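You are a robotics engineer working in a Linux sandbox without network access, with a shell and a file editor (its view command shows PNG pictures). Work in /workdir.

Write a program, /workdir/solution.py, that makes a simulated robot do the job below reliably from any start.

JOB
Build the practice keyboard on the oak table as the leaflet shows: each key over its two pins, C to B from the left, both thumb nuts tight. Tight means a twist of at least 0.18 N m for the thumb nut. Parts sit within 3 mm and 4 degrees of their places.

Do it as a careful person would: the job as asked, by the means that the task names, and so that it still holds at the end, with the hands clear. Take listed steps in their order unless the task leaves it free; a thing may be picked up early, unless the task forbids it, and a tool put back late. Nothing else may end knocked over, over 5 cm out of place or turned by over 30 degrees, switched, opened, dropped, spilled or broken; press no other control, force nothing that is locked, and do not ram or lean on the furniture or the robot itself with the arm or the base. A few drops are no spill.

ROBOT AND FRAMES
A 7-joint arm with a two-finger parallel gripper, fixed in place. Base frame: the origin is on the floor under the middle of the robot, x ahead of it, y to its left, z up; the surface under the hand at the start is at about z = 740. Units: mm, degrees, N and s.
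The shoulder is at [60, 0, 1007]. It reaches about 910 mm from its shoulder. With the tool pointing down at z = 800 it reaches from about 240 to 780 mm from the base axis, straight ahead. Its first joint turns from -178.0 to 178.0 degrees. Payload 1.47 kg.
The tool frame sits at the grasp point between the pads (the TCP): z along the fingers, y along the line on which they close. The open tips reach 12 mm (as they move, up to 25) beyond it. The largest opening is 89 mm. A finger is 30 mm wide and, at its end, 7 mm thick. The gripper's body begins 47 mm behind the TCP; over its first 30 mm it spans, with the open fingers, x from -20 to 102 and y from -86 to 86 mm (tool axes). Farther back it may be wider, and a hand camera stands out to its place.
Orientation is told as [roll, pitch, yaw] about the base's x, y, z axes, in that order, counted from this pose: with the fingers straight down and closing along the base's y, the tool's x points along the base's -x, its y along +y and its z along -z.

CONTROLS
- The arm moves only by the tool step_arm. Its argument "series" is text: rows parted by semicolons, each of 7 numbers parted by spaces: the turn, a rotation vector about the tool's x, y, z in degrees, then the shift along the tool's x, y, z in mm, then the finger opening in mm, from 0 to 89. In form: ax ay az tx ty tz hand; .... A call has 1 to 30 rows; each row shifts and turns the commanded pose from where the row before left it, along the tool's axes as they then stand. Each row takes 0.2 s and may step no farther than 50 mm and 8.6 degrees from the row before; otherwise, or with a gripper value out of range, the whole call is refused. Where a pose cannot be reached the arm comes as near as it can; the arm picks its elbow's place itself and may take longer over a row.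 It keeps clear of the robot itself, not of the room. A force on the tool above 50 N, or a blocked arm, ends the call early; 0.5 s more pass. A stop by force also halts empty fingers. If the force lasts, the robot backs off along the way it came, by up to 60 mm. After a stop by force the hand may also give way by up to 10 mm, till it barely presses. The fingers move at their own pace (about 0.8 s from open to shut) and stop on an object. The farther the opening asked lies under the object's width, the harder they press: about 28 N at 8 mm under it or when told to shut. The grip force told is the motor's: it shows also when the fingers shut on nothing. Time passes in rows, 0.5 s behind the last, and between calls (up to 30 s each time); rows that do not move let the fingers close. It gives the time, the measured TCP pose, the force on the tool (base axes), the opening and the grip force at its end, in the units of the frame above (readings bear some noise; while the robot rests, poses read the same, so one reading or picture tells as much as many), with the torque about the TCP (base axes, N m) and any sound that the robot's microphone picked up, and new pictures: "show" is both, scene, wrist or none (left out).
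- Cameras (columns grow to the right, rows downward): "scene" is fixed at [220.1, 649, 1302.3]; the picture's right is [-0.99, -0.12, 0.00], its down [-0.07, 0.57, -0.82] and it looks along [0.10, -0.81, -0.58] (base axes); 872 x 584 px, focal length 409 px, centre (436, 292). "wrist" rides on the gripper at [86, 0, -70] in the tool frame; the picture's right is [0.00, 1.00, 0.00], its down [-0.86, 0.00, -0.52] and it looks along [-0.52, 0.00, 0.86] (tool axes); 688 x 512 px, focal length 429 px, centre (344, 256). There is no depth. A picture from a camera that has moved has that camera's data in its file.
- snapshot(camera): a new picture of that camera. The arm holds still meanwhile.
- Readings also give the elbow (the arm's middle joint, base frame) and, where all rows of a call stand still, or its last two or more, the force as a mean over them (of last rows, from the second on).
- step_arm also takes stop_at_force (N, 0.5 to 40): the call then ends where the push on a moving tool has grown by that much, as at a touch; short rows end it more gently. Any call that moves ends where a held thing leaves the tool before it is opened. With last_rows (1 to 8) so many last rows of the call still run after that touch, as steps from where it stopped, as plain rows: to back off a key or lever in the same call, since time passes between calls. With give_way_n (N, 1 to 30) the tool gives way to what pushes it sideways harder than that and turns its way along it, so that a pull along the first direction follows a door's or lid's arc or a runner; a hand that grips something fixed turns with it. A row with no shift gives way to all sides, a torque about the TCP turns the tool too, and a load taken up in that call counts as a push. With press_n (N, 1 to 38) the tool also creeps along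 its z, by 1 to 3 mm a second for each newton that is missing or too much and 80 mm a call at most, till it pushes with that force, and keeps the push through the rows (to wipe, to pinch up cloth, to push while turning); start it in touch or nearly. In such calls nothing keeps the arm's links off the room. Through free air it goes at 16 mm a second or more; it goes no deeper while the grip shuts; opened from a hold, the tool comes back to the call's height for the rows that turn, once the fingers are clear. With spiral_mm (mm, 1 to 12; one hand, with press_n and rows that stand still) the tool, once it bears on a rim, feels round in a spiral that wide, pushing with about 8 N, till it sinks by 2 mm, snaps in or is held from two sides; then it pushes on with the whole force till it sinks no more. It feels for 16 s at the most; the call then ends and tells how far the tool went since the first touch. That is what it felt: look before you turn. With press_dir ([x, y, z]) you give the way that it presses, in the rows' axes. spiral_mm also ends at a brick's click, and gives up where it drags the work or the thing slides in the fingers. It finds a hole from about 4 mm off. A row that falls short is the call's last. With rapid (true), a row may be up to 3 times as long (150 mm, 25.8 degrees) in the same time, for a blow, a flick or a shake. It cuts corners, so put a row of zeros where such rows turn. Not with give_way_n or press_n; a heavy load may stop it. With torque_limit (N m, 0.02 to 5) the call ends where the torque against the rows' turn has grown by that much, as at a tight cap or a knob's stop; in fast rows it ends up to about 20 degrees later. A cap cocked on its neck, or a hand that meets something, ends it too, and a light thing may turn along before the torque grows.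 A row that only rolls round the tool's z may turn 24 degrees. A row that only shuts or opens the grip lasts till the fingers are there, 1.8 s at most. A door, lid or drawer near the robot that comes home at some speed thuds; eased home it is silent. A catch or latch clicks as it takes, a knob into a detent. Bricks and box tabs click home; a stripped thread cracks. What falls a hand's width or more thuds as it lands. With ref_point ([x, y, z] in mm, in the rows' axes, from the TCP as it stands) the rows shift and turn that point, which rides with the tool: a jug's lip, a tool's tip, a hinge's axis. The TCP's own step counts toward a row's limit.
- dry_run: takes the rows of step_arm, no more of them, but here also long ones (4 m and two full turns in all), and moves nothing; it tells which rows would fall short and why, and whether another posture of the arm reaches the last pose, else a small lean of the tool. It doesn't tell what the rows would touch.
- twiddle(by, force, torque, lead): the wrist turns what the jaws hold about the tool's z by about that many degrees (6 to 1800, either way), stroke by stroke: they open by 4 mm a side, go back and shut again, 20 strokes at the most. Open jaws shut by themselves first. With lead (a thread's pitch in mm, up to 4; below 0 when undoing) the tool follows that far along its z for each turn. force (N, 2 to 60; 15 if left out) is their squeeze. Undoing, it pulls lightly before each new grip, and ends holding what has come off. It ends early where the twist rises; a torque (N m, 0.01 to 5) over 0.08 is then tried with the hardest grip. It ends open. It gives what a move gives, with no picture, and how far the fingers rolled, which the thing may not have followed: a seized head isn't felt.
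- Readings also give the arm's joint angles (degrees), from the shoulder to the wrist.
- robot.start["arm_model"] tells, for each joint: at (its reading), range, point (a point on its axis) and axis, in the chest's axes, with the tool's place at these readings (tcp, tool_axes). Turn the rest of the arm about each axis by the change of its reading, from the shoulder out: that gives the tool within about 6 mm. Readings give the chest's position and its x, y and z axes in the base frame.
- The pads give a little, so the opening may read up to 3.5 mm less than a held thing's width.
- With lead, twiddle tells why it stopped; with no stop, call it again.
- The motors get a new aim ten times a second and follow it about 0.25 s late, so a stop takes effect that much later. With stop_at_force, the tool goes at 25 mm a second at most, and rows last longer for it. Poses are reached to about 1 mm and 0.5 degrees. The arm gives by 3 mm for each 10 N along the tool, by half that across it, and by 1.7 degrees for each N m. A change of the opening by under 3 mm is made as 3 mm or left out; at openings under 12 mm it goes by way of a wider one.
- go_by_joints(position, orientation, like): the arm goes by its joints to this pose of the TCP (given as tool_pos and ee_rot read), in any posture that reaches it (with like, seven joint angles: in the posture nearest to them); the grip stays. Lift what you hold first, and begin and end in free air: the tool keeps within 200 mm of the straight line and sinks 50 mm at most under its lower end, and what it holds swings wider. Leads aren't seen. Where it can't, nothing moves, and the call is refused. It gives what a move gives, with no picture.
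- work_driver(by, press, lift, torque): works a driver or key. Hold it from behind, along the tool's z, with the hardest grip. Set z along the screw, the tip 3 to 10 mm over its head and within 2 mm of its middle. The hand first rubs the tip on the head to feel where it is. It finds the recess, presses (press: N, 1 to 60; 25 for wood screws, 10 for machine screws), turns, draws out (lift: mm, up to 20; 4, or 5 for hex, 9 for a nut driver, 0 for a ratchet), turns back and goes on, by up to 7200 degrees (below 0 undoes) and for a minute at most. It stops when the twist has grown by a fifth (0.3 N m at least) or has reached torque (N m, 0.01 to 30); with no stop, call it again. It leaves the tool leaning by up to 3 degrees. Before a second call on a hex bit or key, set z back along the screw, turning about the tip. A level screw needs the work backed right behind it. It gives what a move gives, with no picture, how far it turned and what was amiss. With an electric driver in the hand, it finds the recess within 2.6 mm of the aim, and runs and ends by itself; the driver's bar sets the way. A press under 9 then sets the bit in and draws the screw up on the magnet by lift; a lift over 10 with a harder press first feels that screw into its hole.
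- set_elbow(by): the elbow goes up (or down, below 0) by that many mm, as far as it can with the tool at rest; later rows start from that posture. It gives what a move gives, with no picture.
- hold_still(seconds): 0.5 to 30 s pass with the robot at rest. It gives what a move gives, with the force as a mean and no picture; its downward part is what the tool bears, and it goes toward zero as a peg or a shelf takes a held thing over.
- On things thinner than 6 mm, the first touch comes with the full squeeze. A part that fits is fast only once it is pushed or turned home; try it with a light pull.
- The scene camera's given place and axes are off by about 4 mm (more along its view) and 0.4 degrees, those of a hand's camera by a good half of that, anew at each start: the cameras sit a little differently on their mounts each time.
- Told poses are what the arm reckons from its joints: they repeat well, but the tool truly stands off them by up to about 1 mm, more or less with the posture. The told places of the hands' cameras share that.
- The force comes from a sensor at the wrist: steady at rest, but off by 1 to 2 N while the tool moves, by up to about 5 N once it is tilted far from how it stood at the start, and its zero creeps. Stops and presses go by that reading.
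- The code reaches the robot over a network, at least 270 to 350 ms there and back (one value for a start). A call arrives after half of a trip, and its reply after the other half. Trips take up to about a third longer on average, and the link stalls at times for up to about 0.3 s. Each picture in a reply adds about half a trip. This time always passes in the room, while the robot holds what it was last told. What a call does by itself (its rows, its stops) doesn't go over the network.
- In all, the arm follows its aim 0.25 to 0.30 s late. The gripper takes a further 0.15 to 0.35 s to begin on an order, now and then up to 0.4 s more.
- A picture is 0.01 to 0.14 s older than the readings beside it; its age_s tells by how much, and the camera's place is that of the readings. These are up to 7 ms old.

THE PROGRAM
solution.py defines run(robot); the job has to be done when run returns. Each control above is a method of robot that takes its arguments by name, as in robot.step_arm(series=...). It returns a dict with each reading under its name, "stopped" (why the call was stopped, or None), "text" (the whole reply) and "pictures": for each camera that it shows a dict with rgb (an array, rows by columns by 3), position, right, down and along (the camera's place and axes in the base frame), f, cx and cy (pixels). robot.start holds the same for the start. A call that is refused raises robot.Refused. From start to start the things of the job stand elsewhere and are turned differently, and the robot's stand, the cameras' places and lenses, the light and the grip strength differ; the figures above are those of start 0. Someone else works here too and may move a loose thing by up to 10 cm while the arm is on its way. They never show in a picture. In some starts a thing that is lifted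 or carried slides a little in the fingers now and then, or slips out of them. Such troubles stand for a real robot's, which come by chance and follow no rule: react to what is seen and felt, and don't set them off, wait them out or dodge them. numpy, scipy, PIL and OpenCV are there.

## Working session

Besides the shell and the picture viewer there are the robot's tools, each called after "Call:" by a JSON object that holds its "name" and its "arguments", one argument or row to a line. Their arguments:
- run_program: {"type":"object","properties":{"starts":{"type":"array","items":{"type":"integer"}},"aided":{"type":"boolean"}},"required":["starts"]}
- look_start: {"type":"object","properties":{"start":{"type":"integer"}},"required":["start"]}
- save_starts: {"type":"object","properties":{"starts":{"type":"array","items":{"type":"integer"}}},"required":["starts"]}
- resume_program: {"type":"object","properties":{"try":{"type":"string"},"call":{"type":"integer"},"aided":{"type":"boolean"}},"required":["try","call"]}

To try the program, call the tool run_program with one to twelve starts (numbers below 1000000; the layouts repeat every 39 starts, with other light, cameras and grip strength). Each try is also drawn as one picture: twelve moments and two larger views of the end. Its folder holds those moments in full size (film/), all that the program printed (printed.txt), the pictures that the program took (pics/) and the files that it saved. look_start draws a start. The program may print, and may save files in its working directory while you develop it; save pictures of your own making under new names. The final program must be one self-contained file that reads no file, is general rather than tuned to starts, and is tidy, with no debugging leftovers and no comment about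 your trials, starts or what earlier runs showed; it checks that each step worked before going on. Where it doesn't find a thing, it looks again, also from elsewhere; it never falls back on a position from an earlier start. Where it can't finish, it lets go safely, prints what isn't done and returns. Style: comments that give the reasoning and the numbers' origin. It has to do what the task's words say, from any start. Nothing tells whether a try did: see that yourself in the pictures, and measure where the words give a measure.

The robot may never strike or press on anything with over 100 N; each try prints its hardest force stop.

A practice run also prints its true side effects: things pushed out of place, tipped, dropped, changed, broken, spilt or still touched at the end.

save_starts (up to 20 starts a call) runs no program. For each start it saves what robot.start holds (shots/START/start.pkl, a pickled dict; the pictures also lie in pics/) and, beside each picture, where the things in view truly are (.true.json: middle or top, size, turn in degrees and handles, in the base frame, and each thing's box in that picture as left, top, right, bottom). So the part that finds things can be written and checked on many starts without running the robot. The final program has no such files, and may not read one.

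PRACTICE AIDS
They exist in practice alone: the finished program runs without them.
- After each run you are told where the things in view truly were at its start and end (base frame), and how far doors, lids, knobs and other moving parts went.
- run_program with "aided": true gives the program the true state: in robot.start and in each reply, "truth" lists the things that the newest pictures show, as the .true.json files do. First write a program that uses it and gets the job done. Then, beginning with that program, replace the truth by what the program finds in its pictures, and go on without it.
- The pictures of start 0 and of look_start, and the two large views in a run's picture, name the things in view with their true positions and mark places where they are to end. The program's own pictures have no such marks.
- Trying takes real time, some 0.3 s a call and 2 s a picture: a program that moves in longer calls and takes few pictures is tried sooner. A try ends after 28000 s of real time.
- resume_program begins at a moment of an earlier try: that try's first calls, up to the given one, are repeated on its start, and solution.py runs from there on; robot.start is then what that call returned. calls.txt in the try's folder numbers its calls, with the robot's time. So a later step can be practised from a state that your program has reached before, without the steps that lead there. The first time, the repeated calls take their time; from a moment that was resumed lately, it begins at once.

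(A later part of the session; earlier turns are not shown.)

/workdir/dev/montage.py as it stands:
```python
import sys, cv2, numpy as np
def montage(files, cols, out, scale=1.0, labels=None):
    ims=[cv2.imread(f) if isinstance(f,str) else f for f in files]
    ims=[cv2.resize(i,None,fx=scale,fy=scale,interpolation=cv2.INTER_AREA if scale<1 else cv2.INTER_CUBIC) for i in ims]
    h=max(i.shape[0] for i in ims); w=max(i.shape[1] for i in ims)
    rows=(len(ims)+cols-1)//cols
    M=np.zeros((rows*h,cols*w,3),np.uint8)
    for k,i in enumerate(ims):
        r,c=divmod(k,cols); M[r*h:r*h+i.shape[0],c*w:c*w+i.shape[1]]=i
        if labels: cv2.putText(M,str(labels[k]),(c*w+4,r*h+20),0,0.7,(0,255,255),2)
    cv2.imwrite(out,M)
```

View /workdir/view/m1.png

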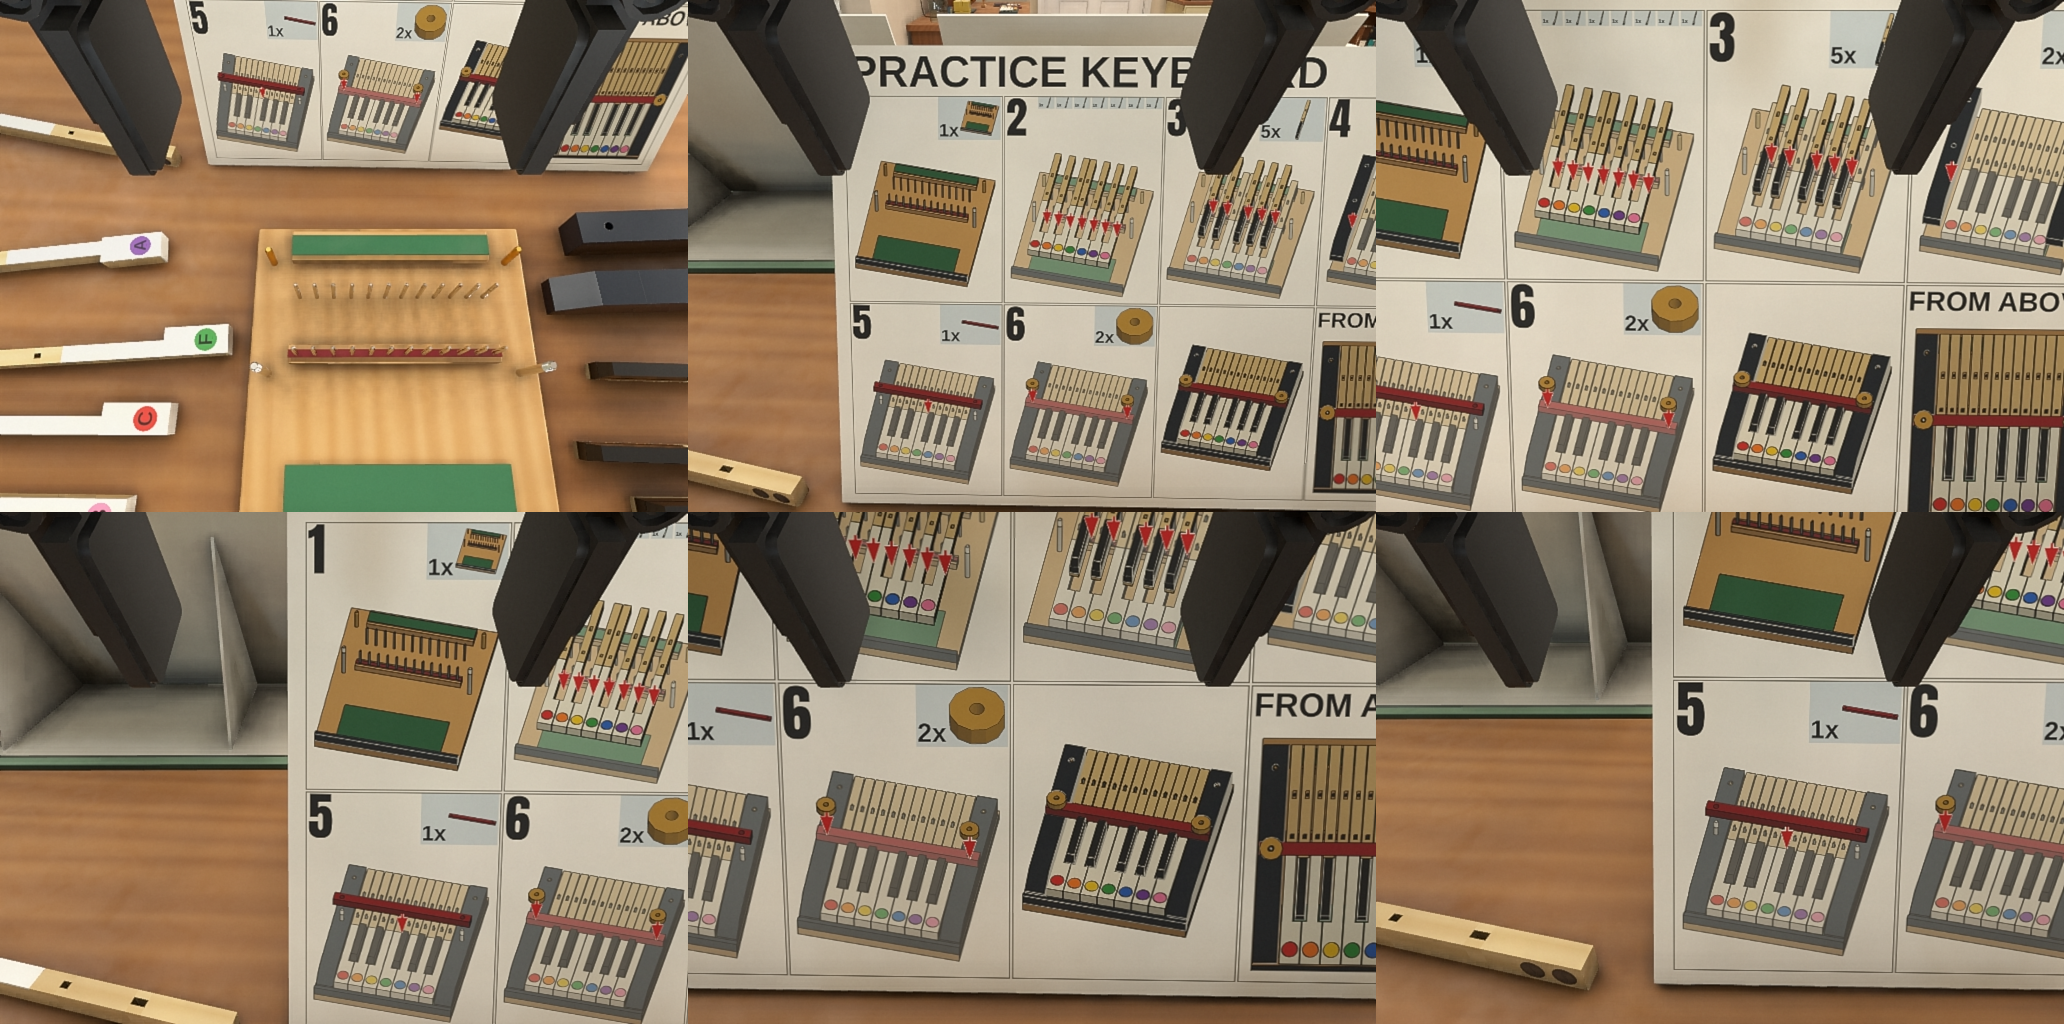

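```bash
cd /workdir/dev; python3 -c "
from montage import *
import glob
f=sorted(glob.glob('../runs/004_start0/pics/*wrist.png'))
montage([cv2.imread(x)[::-1,::-1].copy() for x in f[-3:]],2,'../view/m1.png',1.5)
"
```

```text
(no output)
```

View /workdir/view/m1.png

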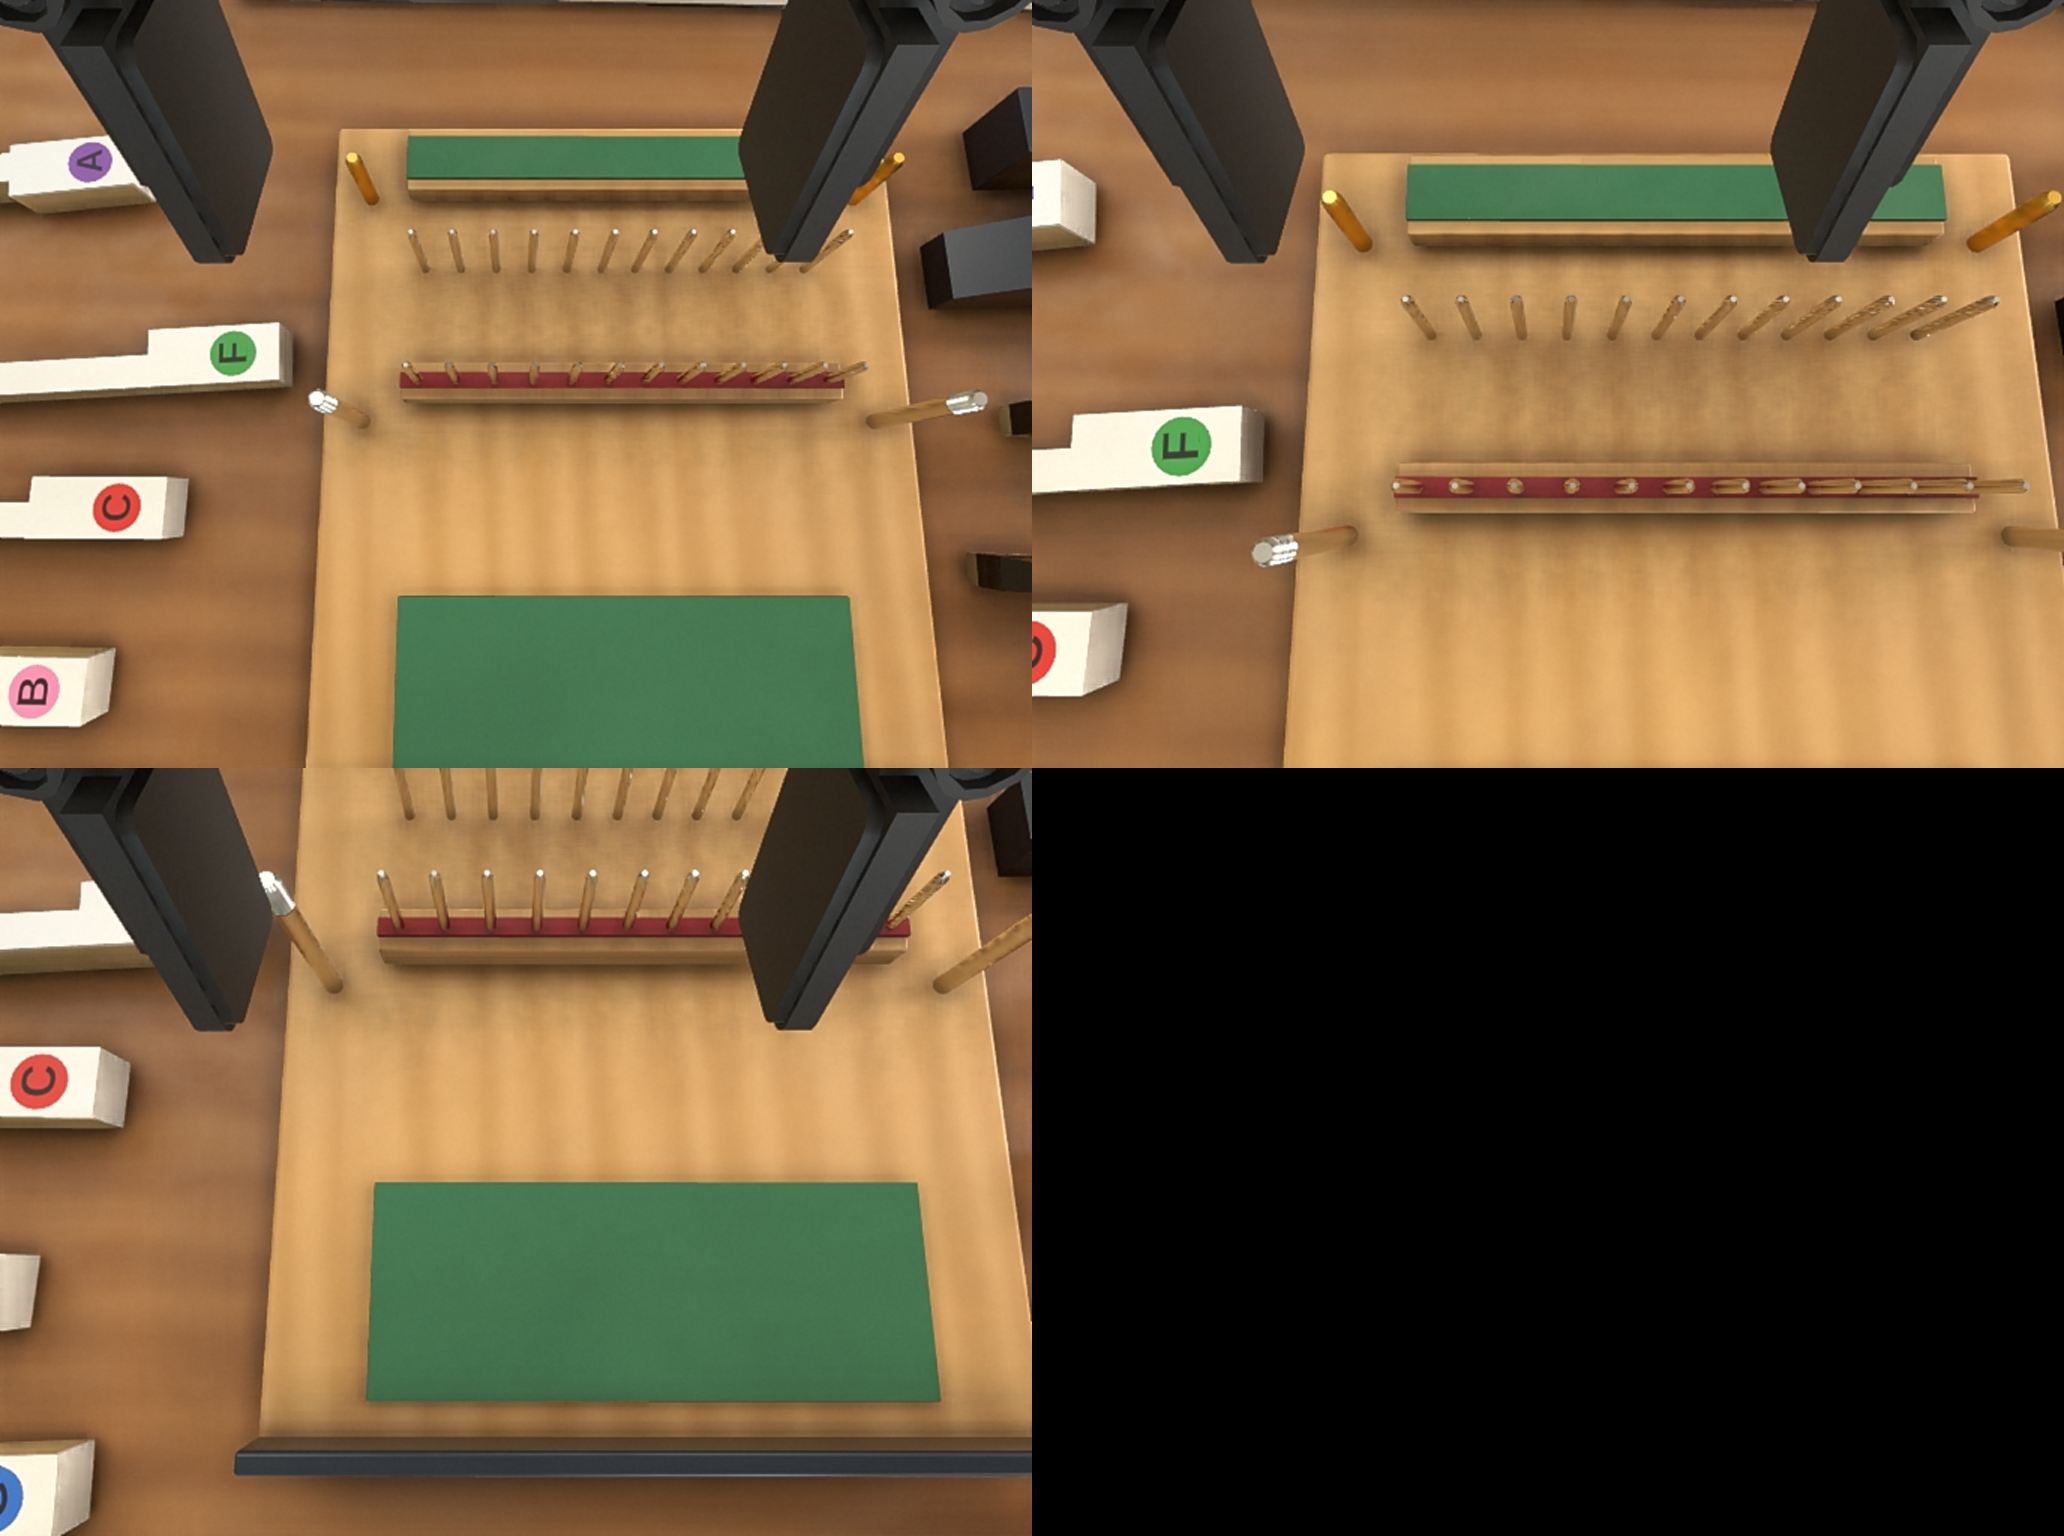

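View /workdir/runs/004_start0/film.png

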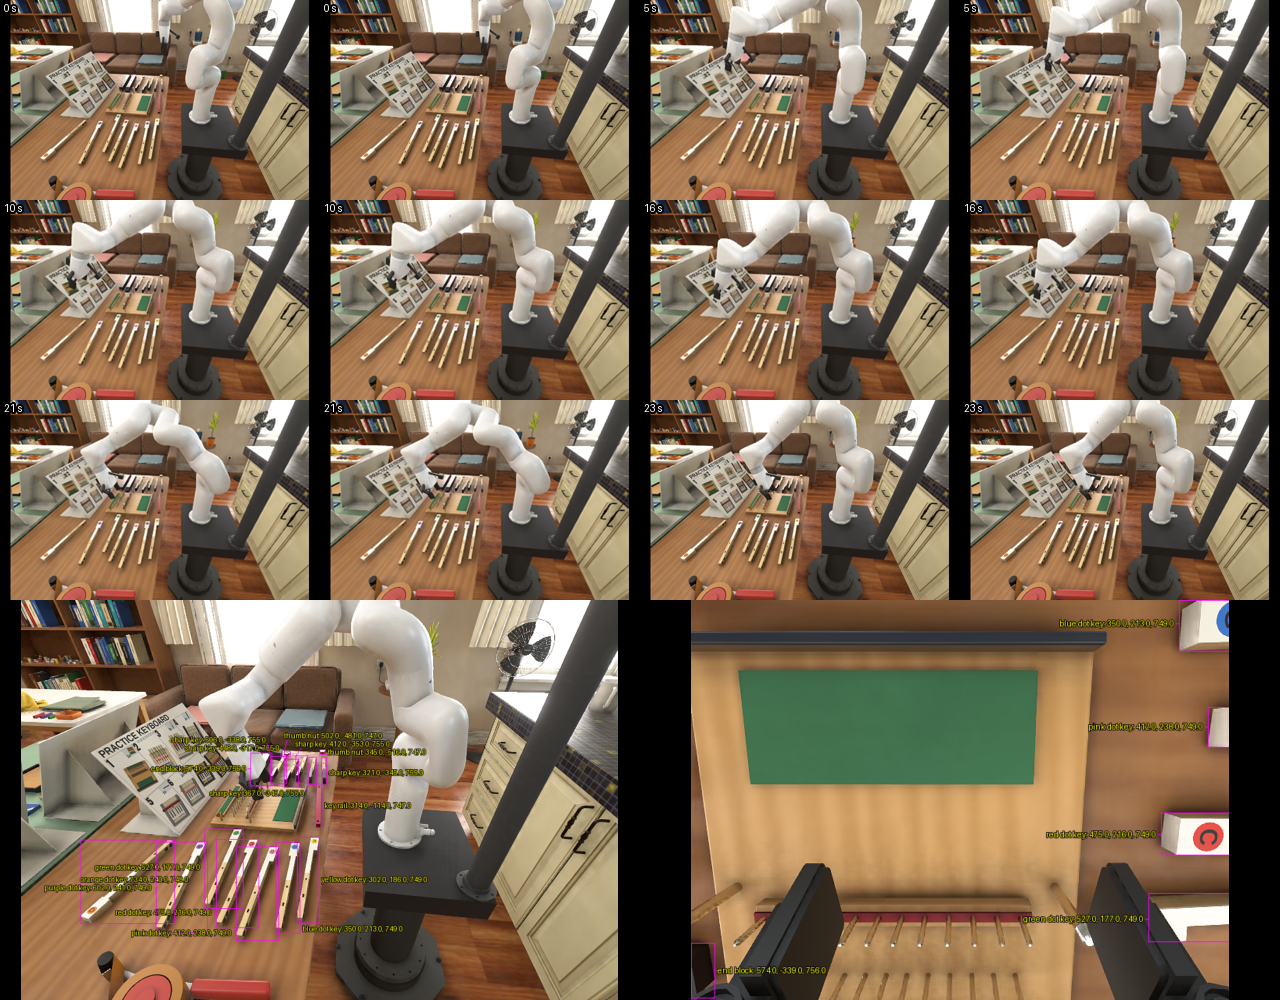

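```bash
cd /workdir; cat > dev/lib0.py <<'E'
import numpy as np, cv2, pickle, time
from scipy.spatial.transform import Rotation as Rot
R0=np.diag([-1.,1.,-1.])
def rot_of(rpy): return Rot.from_euler('xyz',rpy,degrees=True).as_matrix()@R0
def rpy_of(R): return Rot.from_matrix(R@R0.T).as_euler('xyz',degrees=True)
def wrap(a): return (a+180)%360-180
def Rz(a): return Rot.from_euler('z',a,degrees=True).as_matrix()
def tool_R(head,lean=0,side=0):
    """head: azimuth of tool x (camera side); lean>0 swings the fingers toward the camera side"""
    return Rz(head)@Rot.from_euler('y',-lean,degrees=True).as_matrix()@Rot.from_euler('x',side,degrees=True).as_matrix()@np.diag([1.,-1,-1])
def bearing(p): return np.degrees(np.arctan2(p[1],p[0]-60))
def head_of(R): return np.degrees(np.arctan2(R[0,1],-R[1,1]))
class Arm:
    def __init__(s,robot):
        s.robot=robot; s.r=robot.start; s.hand=89.; s.n=0
        s.sync()
    def sync(s):
        s.p=np.array(s.r['tool_pos'],float); s.R=rot_of(s.r['ee_rot'])
    def rows(s,p,R,hand=None,step=45,turn=8):
        if hand is not None: s.hand=hand
        p=np.array(p,float)
        h0,h1=head_of(s.R),head_of(R)
        j0=bearing(s.p)-h0; j7=s.r['joint angles'][6]; j0=j7+wrap(j0-j7)
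        dh=wrap(h1-h0)
        j1=j0+wrap(bearing(p)-bearing(s.p))-dh
        if j1>180: dh+=360
        elif j1<-180: dh-=360
        A=Rz(-h0)@s.R; B=Rz(-h1)@R
        rv=Rot.from_matrix(A.T@B).as_rotvec(degrees=True)
        n=int(max(1,np.ceil(np.linalg.norm(p-s.p)/step),np.ceil((np.linalg.norm(rv)+abs(dh))/turn)))
        d=(p-s.p)/n; out=[]; Rk=s.R
        for k in range(1,n+1):
            Rn=Rz(h0+dh*k/n)@A@Rot.from_rotvec(rv*k/n,degrees=True).as_matrix()
            out.append(' '.join('%.3f'%v for v in (*Rot.from_matrix(Rk.T@Rn).as_rotvec(degrees=True),*(Rk.T@d),s.hand))); Rk=Rn
        s.p=p; s.R=R
        return out
    def go(s,p,R,hand=None,show='none',step=45,turn=8,still=0,**kw):
        rows=s.rows(p,R,hand,step,turn)+['0 0 0 0 0 0 %.1f'%s.hand]*still
        while rows:
            s.r=s.robot.step_arm(series='; '.join(rows[:30]),show=show if len(rows)<=30 else 'none',**kw); rows=rows[30:]
        e=np.array(s.r['tool_pos'])-s.p; er=Rot.from_matrix(rot_of(s.r['ee_rot'])@s.R.T).as_rotvec(degrees=True)
        print('go',np.round(p,1),'err',e.round(1),er.round(2),s.r['wrist_force'],s.r['width'],s.r['grasp_force'],s.r['stopped'],s.r['joint angles'])
        return s.r
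    def snap(s,name,cam='wrist'):
        r=s.robot.snapshot(camera=cam)
        pic=dict(r['pictures'][cam]); pic['reading']={k:v for k,v in s.r.items() if k not in('pictures','truth')}
        pic['truth']=r.get('truth')
        pickle.dump(pic,open(name+'.pkl','wb'))
        return pic
def look_pose(target,dist,head,lean):
    R=tool_R(head,lean)
    al=R@np.array([-0.517,0,0.856])
    return np.array(target)-al*dist-R@np.array([86,0,-70.]),R
E
cat > dev/e1.py <<'E'
def run(robot):
    a=Arm(robot)
    F=(540,-76,770)
    V=[('f0',(495,-76,760),330,0,31),('f1',F,220,0,31),('f2',F,190,0,0),('f3',F,200,90,31),('f4',F,200,90,0),('f5',F,200,-90,31),('f6',F,200,-90,0),
       ('f7',F,200,-150,0),('f8',F,200,150,0),('f9',(440,-76,760),220,0,0),('f10',(560,-10,780),150,20,-5),('f11',(560,-140,780),150,-20,-5),
       ('w0',(475,216,758),220,0,31),('w1',(475,260,758),135,0,31),('w2',(475,140,758),135,0,31),('w3',(475,216,758),220,0,-5),('w4',(475,216,758),220,90,0),
       ('w5',(350,213,758),220,0,31),('w6',(600,240,758),220,0,31),('w7',(730,240,758),220,0,31),
       ('s0',(506,-338,758),200,0,31),('s1',(506,-380,758),145,0,31),('s2',(506,-338,758),200,0,-5),('s3',(321,-345,758),200,0,-5),('s4',(412,-345,758),200,-90,0),
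       ('b0',(600,-350,770),230,0,31),('b1',(629,-364,770),230,0,-5),('b2',(600,-350,770),230,-90,0),
       ('n0',(502,-481,754),135,-45,31),('n1',(502,-481,754),150,-45,0),
       ('r0',(314,-114,754),200,0,31),('r1',(314,-114,754),200,0,-5)]
    for n,t,d,h,l in V:
        p,R=look_pose(t,d,h,l)
        if np.linalg.norm(p[:2]-a.p[:2])>100: 
            a.go([*a.p[:2],max(a.p[2],900)],a.R); a.go([*p[:2],max(p[2],900)],R)
        a.go(p,R,still=1)
        a.snap(n)
E
cat dev/lib0.py dev/e1.py > solution.py; python3 - <<'E'
exec(open('/workdir/dev/lib0.py').read())
for t,d,h,l in [((540,-76,770),190,0,0),((560,-10,780),150,20,-5),((475,260,758),135,0,31),((506,-380,758),145,0,31),((502,-481,754),150,-45,0)]:
    p,R=look_pose(t,d,h,l); print(p.round(),rpy_of(R).round(),head_of(R))
E
```

```text
[552. -76. 863.] [  0.   0. 180.] 0.0
[557. -11. 839.] [   0.   -5. -160.] 19.999999999999996
[438. 260. 789.] [  0.  31. 180.] 0.0
[ 469. -380.  799.] [  0.  31. 180.] 0.0
[ 496. -475.  812.] [  0.   0. 135.] -45.00000000000001
```

Call:
{"name": "run_program", "arguments": {
  "starts": [0]
}}

```text
start 0: the program ran to its end; ended at 155 s after 95 calls; force stops 0; side effects: none; picture: runs/005_start0/film.png
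truly, at the start (base frame, mm): red dot key middle [475.0, 216.0, 749.0], turned 0.0 degrees; orange dot key middle [734.0, 240.0, 749.0], turned 168.0 degrees; yellow dot key middle [302.0, 186.0, 749.0], turned 1.0 degrees; green dot key middle [527.0, 177.0, 749.0], turned 3.0 degrees; blue dot key middle [350.0, 213.0, 749.0], turned 2.0 degrees; purple dot key middle [602.0, 241.0, 749.0], turned 6.0 degrees; pink dot key middle [412.0, 238.0, 749.0], turned -1.0 degrees; sharp key middle [321.0, -345.0, 755.0], turned -173.0 degrees; sharp key middle [367.0, -345.0, 755.0], turned -178.0 degrees; sharp key middle [412.0, -353.0, 755.0], turned 179.0 degrees; sharp key middle [448.0, -317.0, 755.0], turned 178.0 degrees; sharp key middle [506.0, -338.0, 755.0], turned 178.0 degrees; end block middle [574.0, -339.0, 756.0], turned -179.0 degrees; end block middle [629.0, -364.0, 756.0], turned 2.0 degrees; key rail middle [314.0, -114.0, 747.0], turned -84.0 degrees; thumb nut middle [345.0, -516.0, 747.0], turned 115.0 degrees
truly, at the end (base frame, mm): red dot key middle [475.0, 216.0, 749.0], turned 0.0 degrees; orange dot key middle [734.0, 240.0, 749.0], turned 168.0 degrees; yellow dot key middle [302.0, 186.0, 749.0], turned 1.0 degrees; green dot key middle [527.0, 177.0, 749.0], turned 3.0 degrees; blue dot key middle [350.0, 213.0, 749.0], turned 2.0 degrees; purple dot key middle [602.0, 241.0, 749.0], turned 6.0 degrees; pink dot key middle [412.0, 238.0, 749.0], turned -1.0 degrees; sharp key middle [302.0, -347.0, 746.0], turned 19.0 degrees; sharp key middle [407.0, -357.0, 755.0], turned 167.0 degrees; sharp key middle [424.0, -355.0, 755.0], turned 170.0 degrees; sharp key middle [450.0, -318.0, 755.0], turned 176.0 degrees; sharp key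 middle [514.0, -339.0, 755.0], turned -173.0 degrees; end block middle [574.0, -339.0, 756.0], turned -179.0 degrees; end block middle [629.0, -364.0, 756.0], turned 2.0 degrees; key rail middle [314.0, -114.0, 747.0], turned -84.0 degrees; thumb nut middle [345.0, -516.0, 747.0], turned 115.0 degrees
, -0.1, -0.5] 88.9 0.1 None [-152.0, -47.6, 93.3, 123.8, 48.7, 66.4, -84.2]
go [ 412.  -362.4  859.2] err [-0.3 -0.4 -0.9] [-0.  -0.2 -0.2] [-0.2, 0.0, 0.0] 88.9 0.1 None [-157.4, -61.8, 91.8, 112.8, 64.5, 77.9, 3.2]
go [ 412.  -362.4  900. ] err [-0.4 -0.3 -0.6] [-0.  -0.2 -0.2] [-0.2, 0.0, -0.1] 88.9 0.0 None [-156.6, -59.1, 87.8, 110.6, 60.3, 81.3, 4.6]
go [ 562.9 -350.   900. ] err [-0.3 -0.6 -1. ] [-0.17 -0.1  -0.3 ] [-0.3, -0.3, 0.5] 88.9 0.0 None [-159.4, -45.8, 105.0, 109.2, 83.5, 61.0, -88.9]
go [ 562.9 -350.   895.7] err [-1.4 -0.9 -0.9] [-0.17 -0.1  -0.4 ] [-0.2, -0.3, 0.1] 88.9 0.2 None [-159.6, -46.0, 105.3, 109.5, 84.0, 60.7, -89.3]
go [ 562.9 -350.   900. ] err [-1.3 -1.1 -0.8] [-0.17 -0.1  -0.3 ] [0.0, -0.4, 0.2] 88.9 0.0 None [-159.3, -45.7, 104.9, 109.4, 83.5, 61.0, -89.0]
go [ 672.8 -364.   900. ] err [-35.9   4.1  -1.2] [ -0.12 -12.1   -0.2 ] [0.3, -0.2, 0.1] 88.9 0.0 None [-175.2, -73.2, 92.2, 66.3, 79.9, 91.2, -61.3]
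go [ 672.8 -364.   893.5] err [-35.    4.   -0.1] [ -0.12 -12.1   -0.2 ] [0.1, -0.2, 0.2] 88.9 0.0 None [-175.1, -73.6, 92.6, 66.4, 80.1, 90.7, -61.3]
go [ 600.  -382.9  896.9] err [-34.6   3.7 -14.9] [ -0.12 -11.9   -0.19] [-0.6, 0.0, -0.2] 88.9 0.1 None [-167.3, -72.7, 89.8, 89.0, 84.3, 87.5, 13.6]
go [ 600.  -382.9  900. ] err [-34.6   3.8 -15.2] [ -0.11 -11.9   -0.09] [-0.8, -0.2, 0.2] 88.9 0.0 None [-167.3, -72.5, 89.7, 88.8, 84.1, 87.7, 13.7]
go [ 475.6 -454.6  900. ] err [-32.1   4.2 -41. ] [-6.000e-02 -1.203e+01 -1.000e-02] [-0.4, 0.1, 0.1] 88.9 0.0 None [-158.2, -76.8, 90.9, 125.3, 119.6, 69.7, -65.5]
go [ 475.6 -454.6  784.7] err [-15.   -3.2 -22.6] [ -1.89 -11.46  -0.7 ] [-6.2, -2.8, 22.4] 90.1 1.0 None [-161.1, -84.5, 103.0, 119.9, 133.2, 62.1, -68.5]
go [ 496.  -475.   812.4] err [-16.1   8.9 -40.6] [ -3.88 -15.74  -0.35] [-0.4, 0.4, -0.1] 88.9 0.1 None [-175.2, -89.6, 90.6, 97.4, 105.6, 86.2, -47.9]
go [ 496. -475.  900.] err [-40.7  14.9 -44.8] [ -3.95 -15.81  -0.35] [-0.1, 0.1, -0.2] 88.9 0.1 None [-174.0, -83.7, 83.0, 101.3, 98.6, 93.1, -49.4]
go [ 276.8 -114.   900. ] err [  69.7 -155.6  -88.1] [  1.69  -1.98 -21.53] [-0.3, -0.2, 0.4] 88.9 0.0 None [-129.5, -86.7, 86.7, 159.8, 118.5, 88.9, -88.2]
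go [ 276.8 -114.   849.7] err [  72.  -154.7  -88.2] [  1.78  -2.   -21.48] [-0.1, -0.4, 0.5] 88.9 0.1 None [-130.5, -86.1, 98.0, 158.7, 128.8, 85.1, -90.5]
go [ 340.2 -114.   853.3] err [  66.8 -177.8  -86.8] [  1.66  -2.04 -20.94] [-0.3, 0.4, -0.1] 88.9 0.0 None [-147.7, -90.6, 88.3, 121.7, 87.2, 94.8, -68.6]
```

```bash
cd /workdir; cut -c1-170 runs/005_start0/printed.txt | sed 's/ 88.9 .* None//' | head -52
```

```text
go [ 309.2 -374.5 1026.6] err [ 0.   0.  -0.1] [0. 0. 0.] [0.0, 0.0, -0.1] [-55.1, -5.6, -1.2, 113.3, -0.1, 72.3, 123.9]
go [458.1 -76.  985.7] err [-0.1  0.  -0.2] [-0.26 -0.1   0.05] [-0.3, -0.3, 0.3] [2.1, -33.8, -15.4, 155.9, -4.3, 26.5, -9.9]
go [458.1 -76.  985.7] err [ 0.1 -0.1 -0. ] [-0.17 -0.1  -0.1 ] [-0.3, -0.4, 0.6] [2.1, -33.7, -15.4, 155.8, -4.3, 26.5, -9.8]
go [502.8 -76.  885.7] err [ 0.2  0.2 -0.1] [-0.17 -0.1  -0.1 ] [0.0, -0.4, 0.5] [19.8, -10.2, -29.9, 155.6, 9.8, 2.6, -20.7]
go [552.2 -76.  862.6] err [ 1.  -0.7 -0.4] [ 0.   0.1 -0.1] [0.0, -0.3, 0.1] [15.2, 14.3, -25.1, 118.9, 8.0, 48.5, -14.5]
go [ 540.  -113.2  865.7] err [ 0.1  0.  -0.1] [ 0.1  -0.09  0.05] [-0.2, -0.4, 0.3] [-12.5, 21.6, -14.2, 108.3, 35.2, 70.1, -134.5]
go [540.  -58.6 871.2] err [ 0.6  0.6 -0.6] [-0.1 -0.2 -0.1] [0.2, -0.2, 0.0] [7.3, 9.8, -14.6, 122.2, 3.2, 48.1, -99.2]
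go [540.  -38.8 865.7] err [ 0.5 -0.2  0.3] [-0.1   0.09 -0.25] [0.3, -0.1, 0.2] [24.3, 14.0, -17.9, 120.8, -33.1, 54.9, 118.6]
go [540.  -93.4 871.2] err [ 0.3 -0.3  0. ] [ 0.  -0.1  0.1] [0.0, 0.1, 0.1] [5.8, 10.9, -17.5, 120.9, 4.4, 48.7, 75.6]
go [524.9 -84.7 871.2] err [-0.3 -0.6  0. ] [-0.12 -0.19  0.2 ] [-0.1, 0.1, -0.2] [11.5, 8.0, -22.4, 124.8, 4.0, 47.6, 136.5]
go [524.9 -67.3 871.2] err [ 0.1 -0.1 -0.4] [-0.05 -0.09 -0.1 ] [-0.1, 0.1, 0.2] [-8.4, 7.1, 0.1, 125.3, -0.1, 47.5, -158.0]
go [467.7 -76.  878.3] err [ 0.2  0.1 -0. ] [-0.1 -0.1 -0.4] [-0.4, -0.4, 0.2] [-6.9, -3.3, -3.6, 136.5, -0.4, 46.7, -9.8]
go [467.7 -76.  900. ] err [-0.7  0.2  0.3] [-0.1 -0.1 -0.3] [-0.2, -0.1, 0.3] [-6.9, -5.6, -3.6, 134.9, -0.6, 50.6, -9.8]
go [556.9 -11.1 900. ] err [0.2 0.1 0.1] [ 0.13 -0.06 -0.01] [-0.1, 0.1, 0.2] [2.6, 12.5, -3.4, 111.9, -1.0, 60.2, -20.3]
go [556.9 -11.1 838.9] err [ 0.4 -0.3  0.2] [ 0.16 -0.15 -0.11] [0.0, 0.3, 0.0] [2.4, 17.7, -3.3, 115.7, -0.8, 51.2, -20.2]
go [556.9 -11.1 900. ] err [-0.8 -0.2 -0.3] [ 0.16 -0.15 -0.11] [-0.2, -0.3, 0.0] [2.4, 12.3, -3.3, 112.2, -1.1, 60.0, -20.2]
go [ 556.9 -138.9  900. ] err [ 0.2 -0.5  1.1] [ 0.02 -0.22 -0.21] [0.1, -0.4, -0.1] [-4.8, 16.4, -12.2, 106.8, 4.3, 62.0, 1.4]
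go [ 556.9 -138.9  838.9] err [-0.5 -0.5  0.1] [-0.07 -0.19 -0.1 ] [-0.1, -0.1, 0.0] [-5.2, 21.3, -11.5, 110.9, 5.6, 53.2, 0.3]
go [ 556.9 -138.9  900. ] err [-0.7  0.1 -0.3] [-0.07 -0.19 -0.1 ] [0.6, -0.1, -0.6] [-4.8, 16.3, -12.1, 107.2, 4.1, 61.8, 1.4]
go [437.8 216.  900. ] err [ 0.1 -0.3 -0.2] [ 0.17 -0.3  -0.2 ] [-0.3, 0.1, 0.1] [4.9, -14.7, 27.1, 152.6, -35.6, 16.8, 65.1]
go [437.8 216.  873.7] err [ 0.4 -0.2 -0.7] [ 0.17 -0.3  -0.2 ] [0.2, 0.3, 0.4] [-2.5, -10.2, 32.7, 152.2, -48.1, 13.5, 76.2]
go [437.6 260.  788.7] err [1.1 0.  0.1] [ 0.17 -0.3  -0.2 ] [-0.6, 0.1, 0.7] [-4.0, 14.8, 39.7, 140.5, -90.7, 25.5, 117.0]
go [437.6 260.  900. ] err [ 0.9 -1.1  0. ] [ 0.17 -0.2  -0.2 ] [-0.6, -0.2, 0.3] [-2.5, -10.4, 40.0, 146.6, -37.2, 20.2, 71.5]
go [437.6 140.  900. ] err [ 0.6  0.2 -0.4] [ 0.34 -0.2   0.01] [0.3, -0.1, 0.1] [4.2, -21.7, 17.2, 161.6, -25.3, 10.9, 45.8]
go [437.6 140.  788.7] err [ 0.7  0.1 -0. ] [-0.  -0.2 -0.2] [-0.4, -0.2, 0.3] [-80.9, -31.3, 96.7, 158.6, -53.4, -22.8, 81.7]
go [437.6 140.  900. ] err [ 0.9 -0.1 -0.3] [-0.26 -0.2  -0.25] [-0.5, -0.1, 0.6] [6.7, -21.2, 14.2, 160.9, -30.2, 12.1, 49.6]
go [512.9 216.  900. ] err [ 1.6 -0.3  0.5] [-0.2  -0.1  -0.08] [-0.3, -0.1, -0.1] [19.2, 13.5, 5.9, 110.6, 0.6, 60.5, 24.7]
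go [512.9 216.  873.5] err [ 0.8  0.  -0.3] [-0.2  -0.2  -0.18] [-0.1, -0.4, -0.2] [19.3, 15.5, 5.9, 112.7, 0.3, 56.3, 24.9]
go [475.  243.7 876.3] err [ 0.9 -0.2 -0.1] [-0.  -0.2 -0.2] [-0.2, -0.1, 0.0] [14.2, 9.0, 16.7, 122.3, -3.6, 49.0, -56.8]
go [475.  243.7 900. ] err [ 0.5 -0.6  0. ] [-0.  -0.2 -0.3] [-0.1, 0.0, -0.2] [13.9, 6.7, 16.9, 120.8, -2.6, 52.6, -57.4]
go [312.8 213.  900. ] err [ 0.5 -0.1  0. ] [ 0.09 -0.2  -0.25] [0.0, -0.2, 0.2] [10.7, -48.0, 50.0, 169.0, 20.4, 28.0, 39.2]
go [312.8 213.  873.7] err [ 1.  -0.2 -0.3] [-0.  -0.2 -0.2] [0.0, -0.2, 0.4] [8.2, -42.9, 54.9, 170.8, 20.7, 21.0, 41.6]
go [312.8 213.  900. ] err [0.9 0.  0. ] [-0.  -0.2 -0.1] [0.0, 0.0, 0.5] [10.8, -47.9, 49.9, 169.0, 20.1, 27.9, 39.2]
go [562.8 240.  900. ] err [-0.4  0.3 -0.6] [-0.09 -0.2  -0.15] [0.2, -0.1, 0.2] [-88.9, -18.1, 116.4, 130.9, -0.9, 14.0, 33.6]
go [562.8 240.  873.7] err [1.1 0.2 0.2] [-0.09 -0.2  -0.15] [-0.1, -0.5, 0.4] [-95.1, -21.1, 123.2, 131.5, 2.9, 10.1, 31.5]
go [562.8 240.  900. ] err [ 1.  -0.8  0.2] [-0.09 -0.2  -0.15] [0.0, -0.2, 0.4] [-88.9, -18.3, 116.3, 130.8, 0.1, 14.0, 32.6]
go [692.8 240.  900. ] err [1.  0.  1.2] [-0.17  0.   -0.2 ] [-0.2, -0.4, 0.5] [-123.7, -33.7, 142.2, 102.4, 14.6, 22.2, 16.4]
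go [692.8 240.  873.7] err [ 1.3 -0.7  1.2] [-0.09 -0.1  -0.15] [-0.2, -0.3, 0.2] [-125.0, -36.2, 144.0, 103.2, 16.7, 18.8, 15.3]
go [692.8 240.  900. ] err [ 0.6 -1.   0.4] [-0.17 -0.1  -0.2 ] [0.1, 0.2, 0.6] [-123.2, -33.9, 141.6, 102.7, 15.7, 21.9, 15.6]
go [ 468.8 -338.   900. ] err [ 0.4  0.  -1.4] [-0.  -0.1 -0. ] [0.2, 0.0, 0.2] [-159.3, -15.8, 111.8, 127.2, 63.3, 40.5, -92.0]
go [ 468.8 -338.   853.7] err [ 0.3  0.1 -1.1] [-0.09 -0.1  -0.15] [-0.1, -0.2, 0.8] [-163.0, -25.9, 114.8, 127.1, 77.4, 44.0, -101.9]
go [ 468.7 -380.   798.7] err [ 0.  -0.5 -0.6] [ 0.09 -0.2  -0.05] [-0.2, -0.1, 0.1] [-171.7, -44.9, 115.8, 119.6, 92.0, 57.0, -110.1]
go [ 532.2 -338.   857.3] err [-0.7 -0.5 -0.7] [-0.  -0.4 -0.2] [0.0, 0.0, -0.2] [-165.2, -58.0, 107.1, 90.0, 52.4, 77.4, -64.8]
go [ 532.2 -338.   900. ] err [ 0.1 -1.2 -0.1] [ 0.1  -0.3  -0.21] [-0.5, -0.3, 0.2] [-165.6, -55.2, 104.7, 86.6, 49.6, 82.1, -63.5]
go [ 347.2 -345.   900. ] err [-0.2  0.2 -0.8] [ 0.2  -0.4  -0.22] [-0.2, -0.1, -0.5] [-149.1, -45.6, 87.3, 121.4, 44.4, 71.1, -82.5]
go [ 347.2 -345.   857.3] err [-0.4 -0.2 -0.8] [ 0.2  -0.2  -0.22] [-0.2, -0.1, -0.5] [-152.0, -47.6, 93.3, 123.8, 48.7, 66.4, -84.2]
go [ 412.  -362.4  859.2] err [-0.3 -0.4 -0.9] [-0.  -0.2 -0.2] [-0.2, 0.0, 0.0] [-157.4, -61.8, 91.8, 112.8, 64.5, 77.9, 3.2]
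go [ 412.  -362.4  900. ] err [-0.4 -0.3 -0.6] [-0.  -0.2 -0.2] [-0.2, 0.0, -0.1] [-156.6, -59.1, 87.8, 110.6, 60.3, 81.3, 4.6]
go [ 562.9 -350.   900. ] err [-0.3 -0.6 -1. ] [-0.17 -0.1  -0.3 ] [-0.3, -0.3, 0.5] [-159.4, -45.8, 105.0, 109.2, 83.5, 61.0, -88.9]
go [ 562.9 -350.   895.7] err [-1.4 -0.9 -0.9] [-0.17 -0.1  -0.4 ] [-0.2, -0.3, 0.1] [-159.6, -46.0, 105.3, 109.5, 84.0, 60.7, -89.3]
go [ 562.9 -350.   900. ] err [-1.3 -1.1 -0.8] [-0.17 -0.1  -0.3 ] [0.0, -0.4, 0.2] [-159.3, -45.7, 104.9, 109.4, 83.5, 61.0, -89.0]
go [ 672.8 -364.   900. ] err [-35.9   4.1  -1.2] [ -0.12 -12.1   -0.2 ] [0.3, -0.2, 0.1] [-175.2, -73.2, 92.2, 66.3, 79.9, 91.2, -61.3]
```

```bash
cd /workdir/dev; cat >> montage.py <<'E'
import pickle
def load(run,n):
    import glob
    d=glob.glob(f'/workdir/runs/{run:03d}_*')[0]
    return pickle.load(open(f'{d}/{n}.pkl','rb'))
def bgr(p): return np.ascontiguousarray(p['rgb'][...,::-1])
E
python3 -c "
from montage import *
n=['f0','f1','f2','f3','f4','f10']
montage([bgr(load(5,x)) for x in n],3,'../view/m1.png',1.0,n)
n=['w0','w1','w3','w4','s0','s1','s2','s3','b0']
montage([bgr(load(5,x)) for x in n],3,'../view/m2.png',1.0,n)
"
```

```text
(no output)
```

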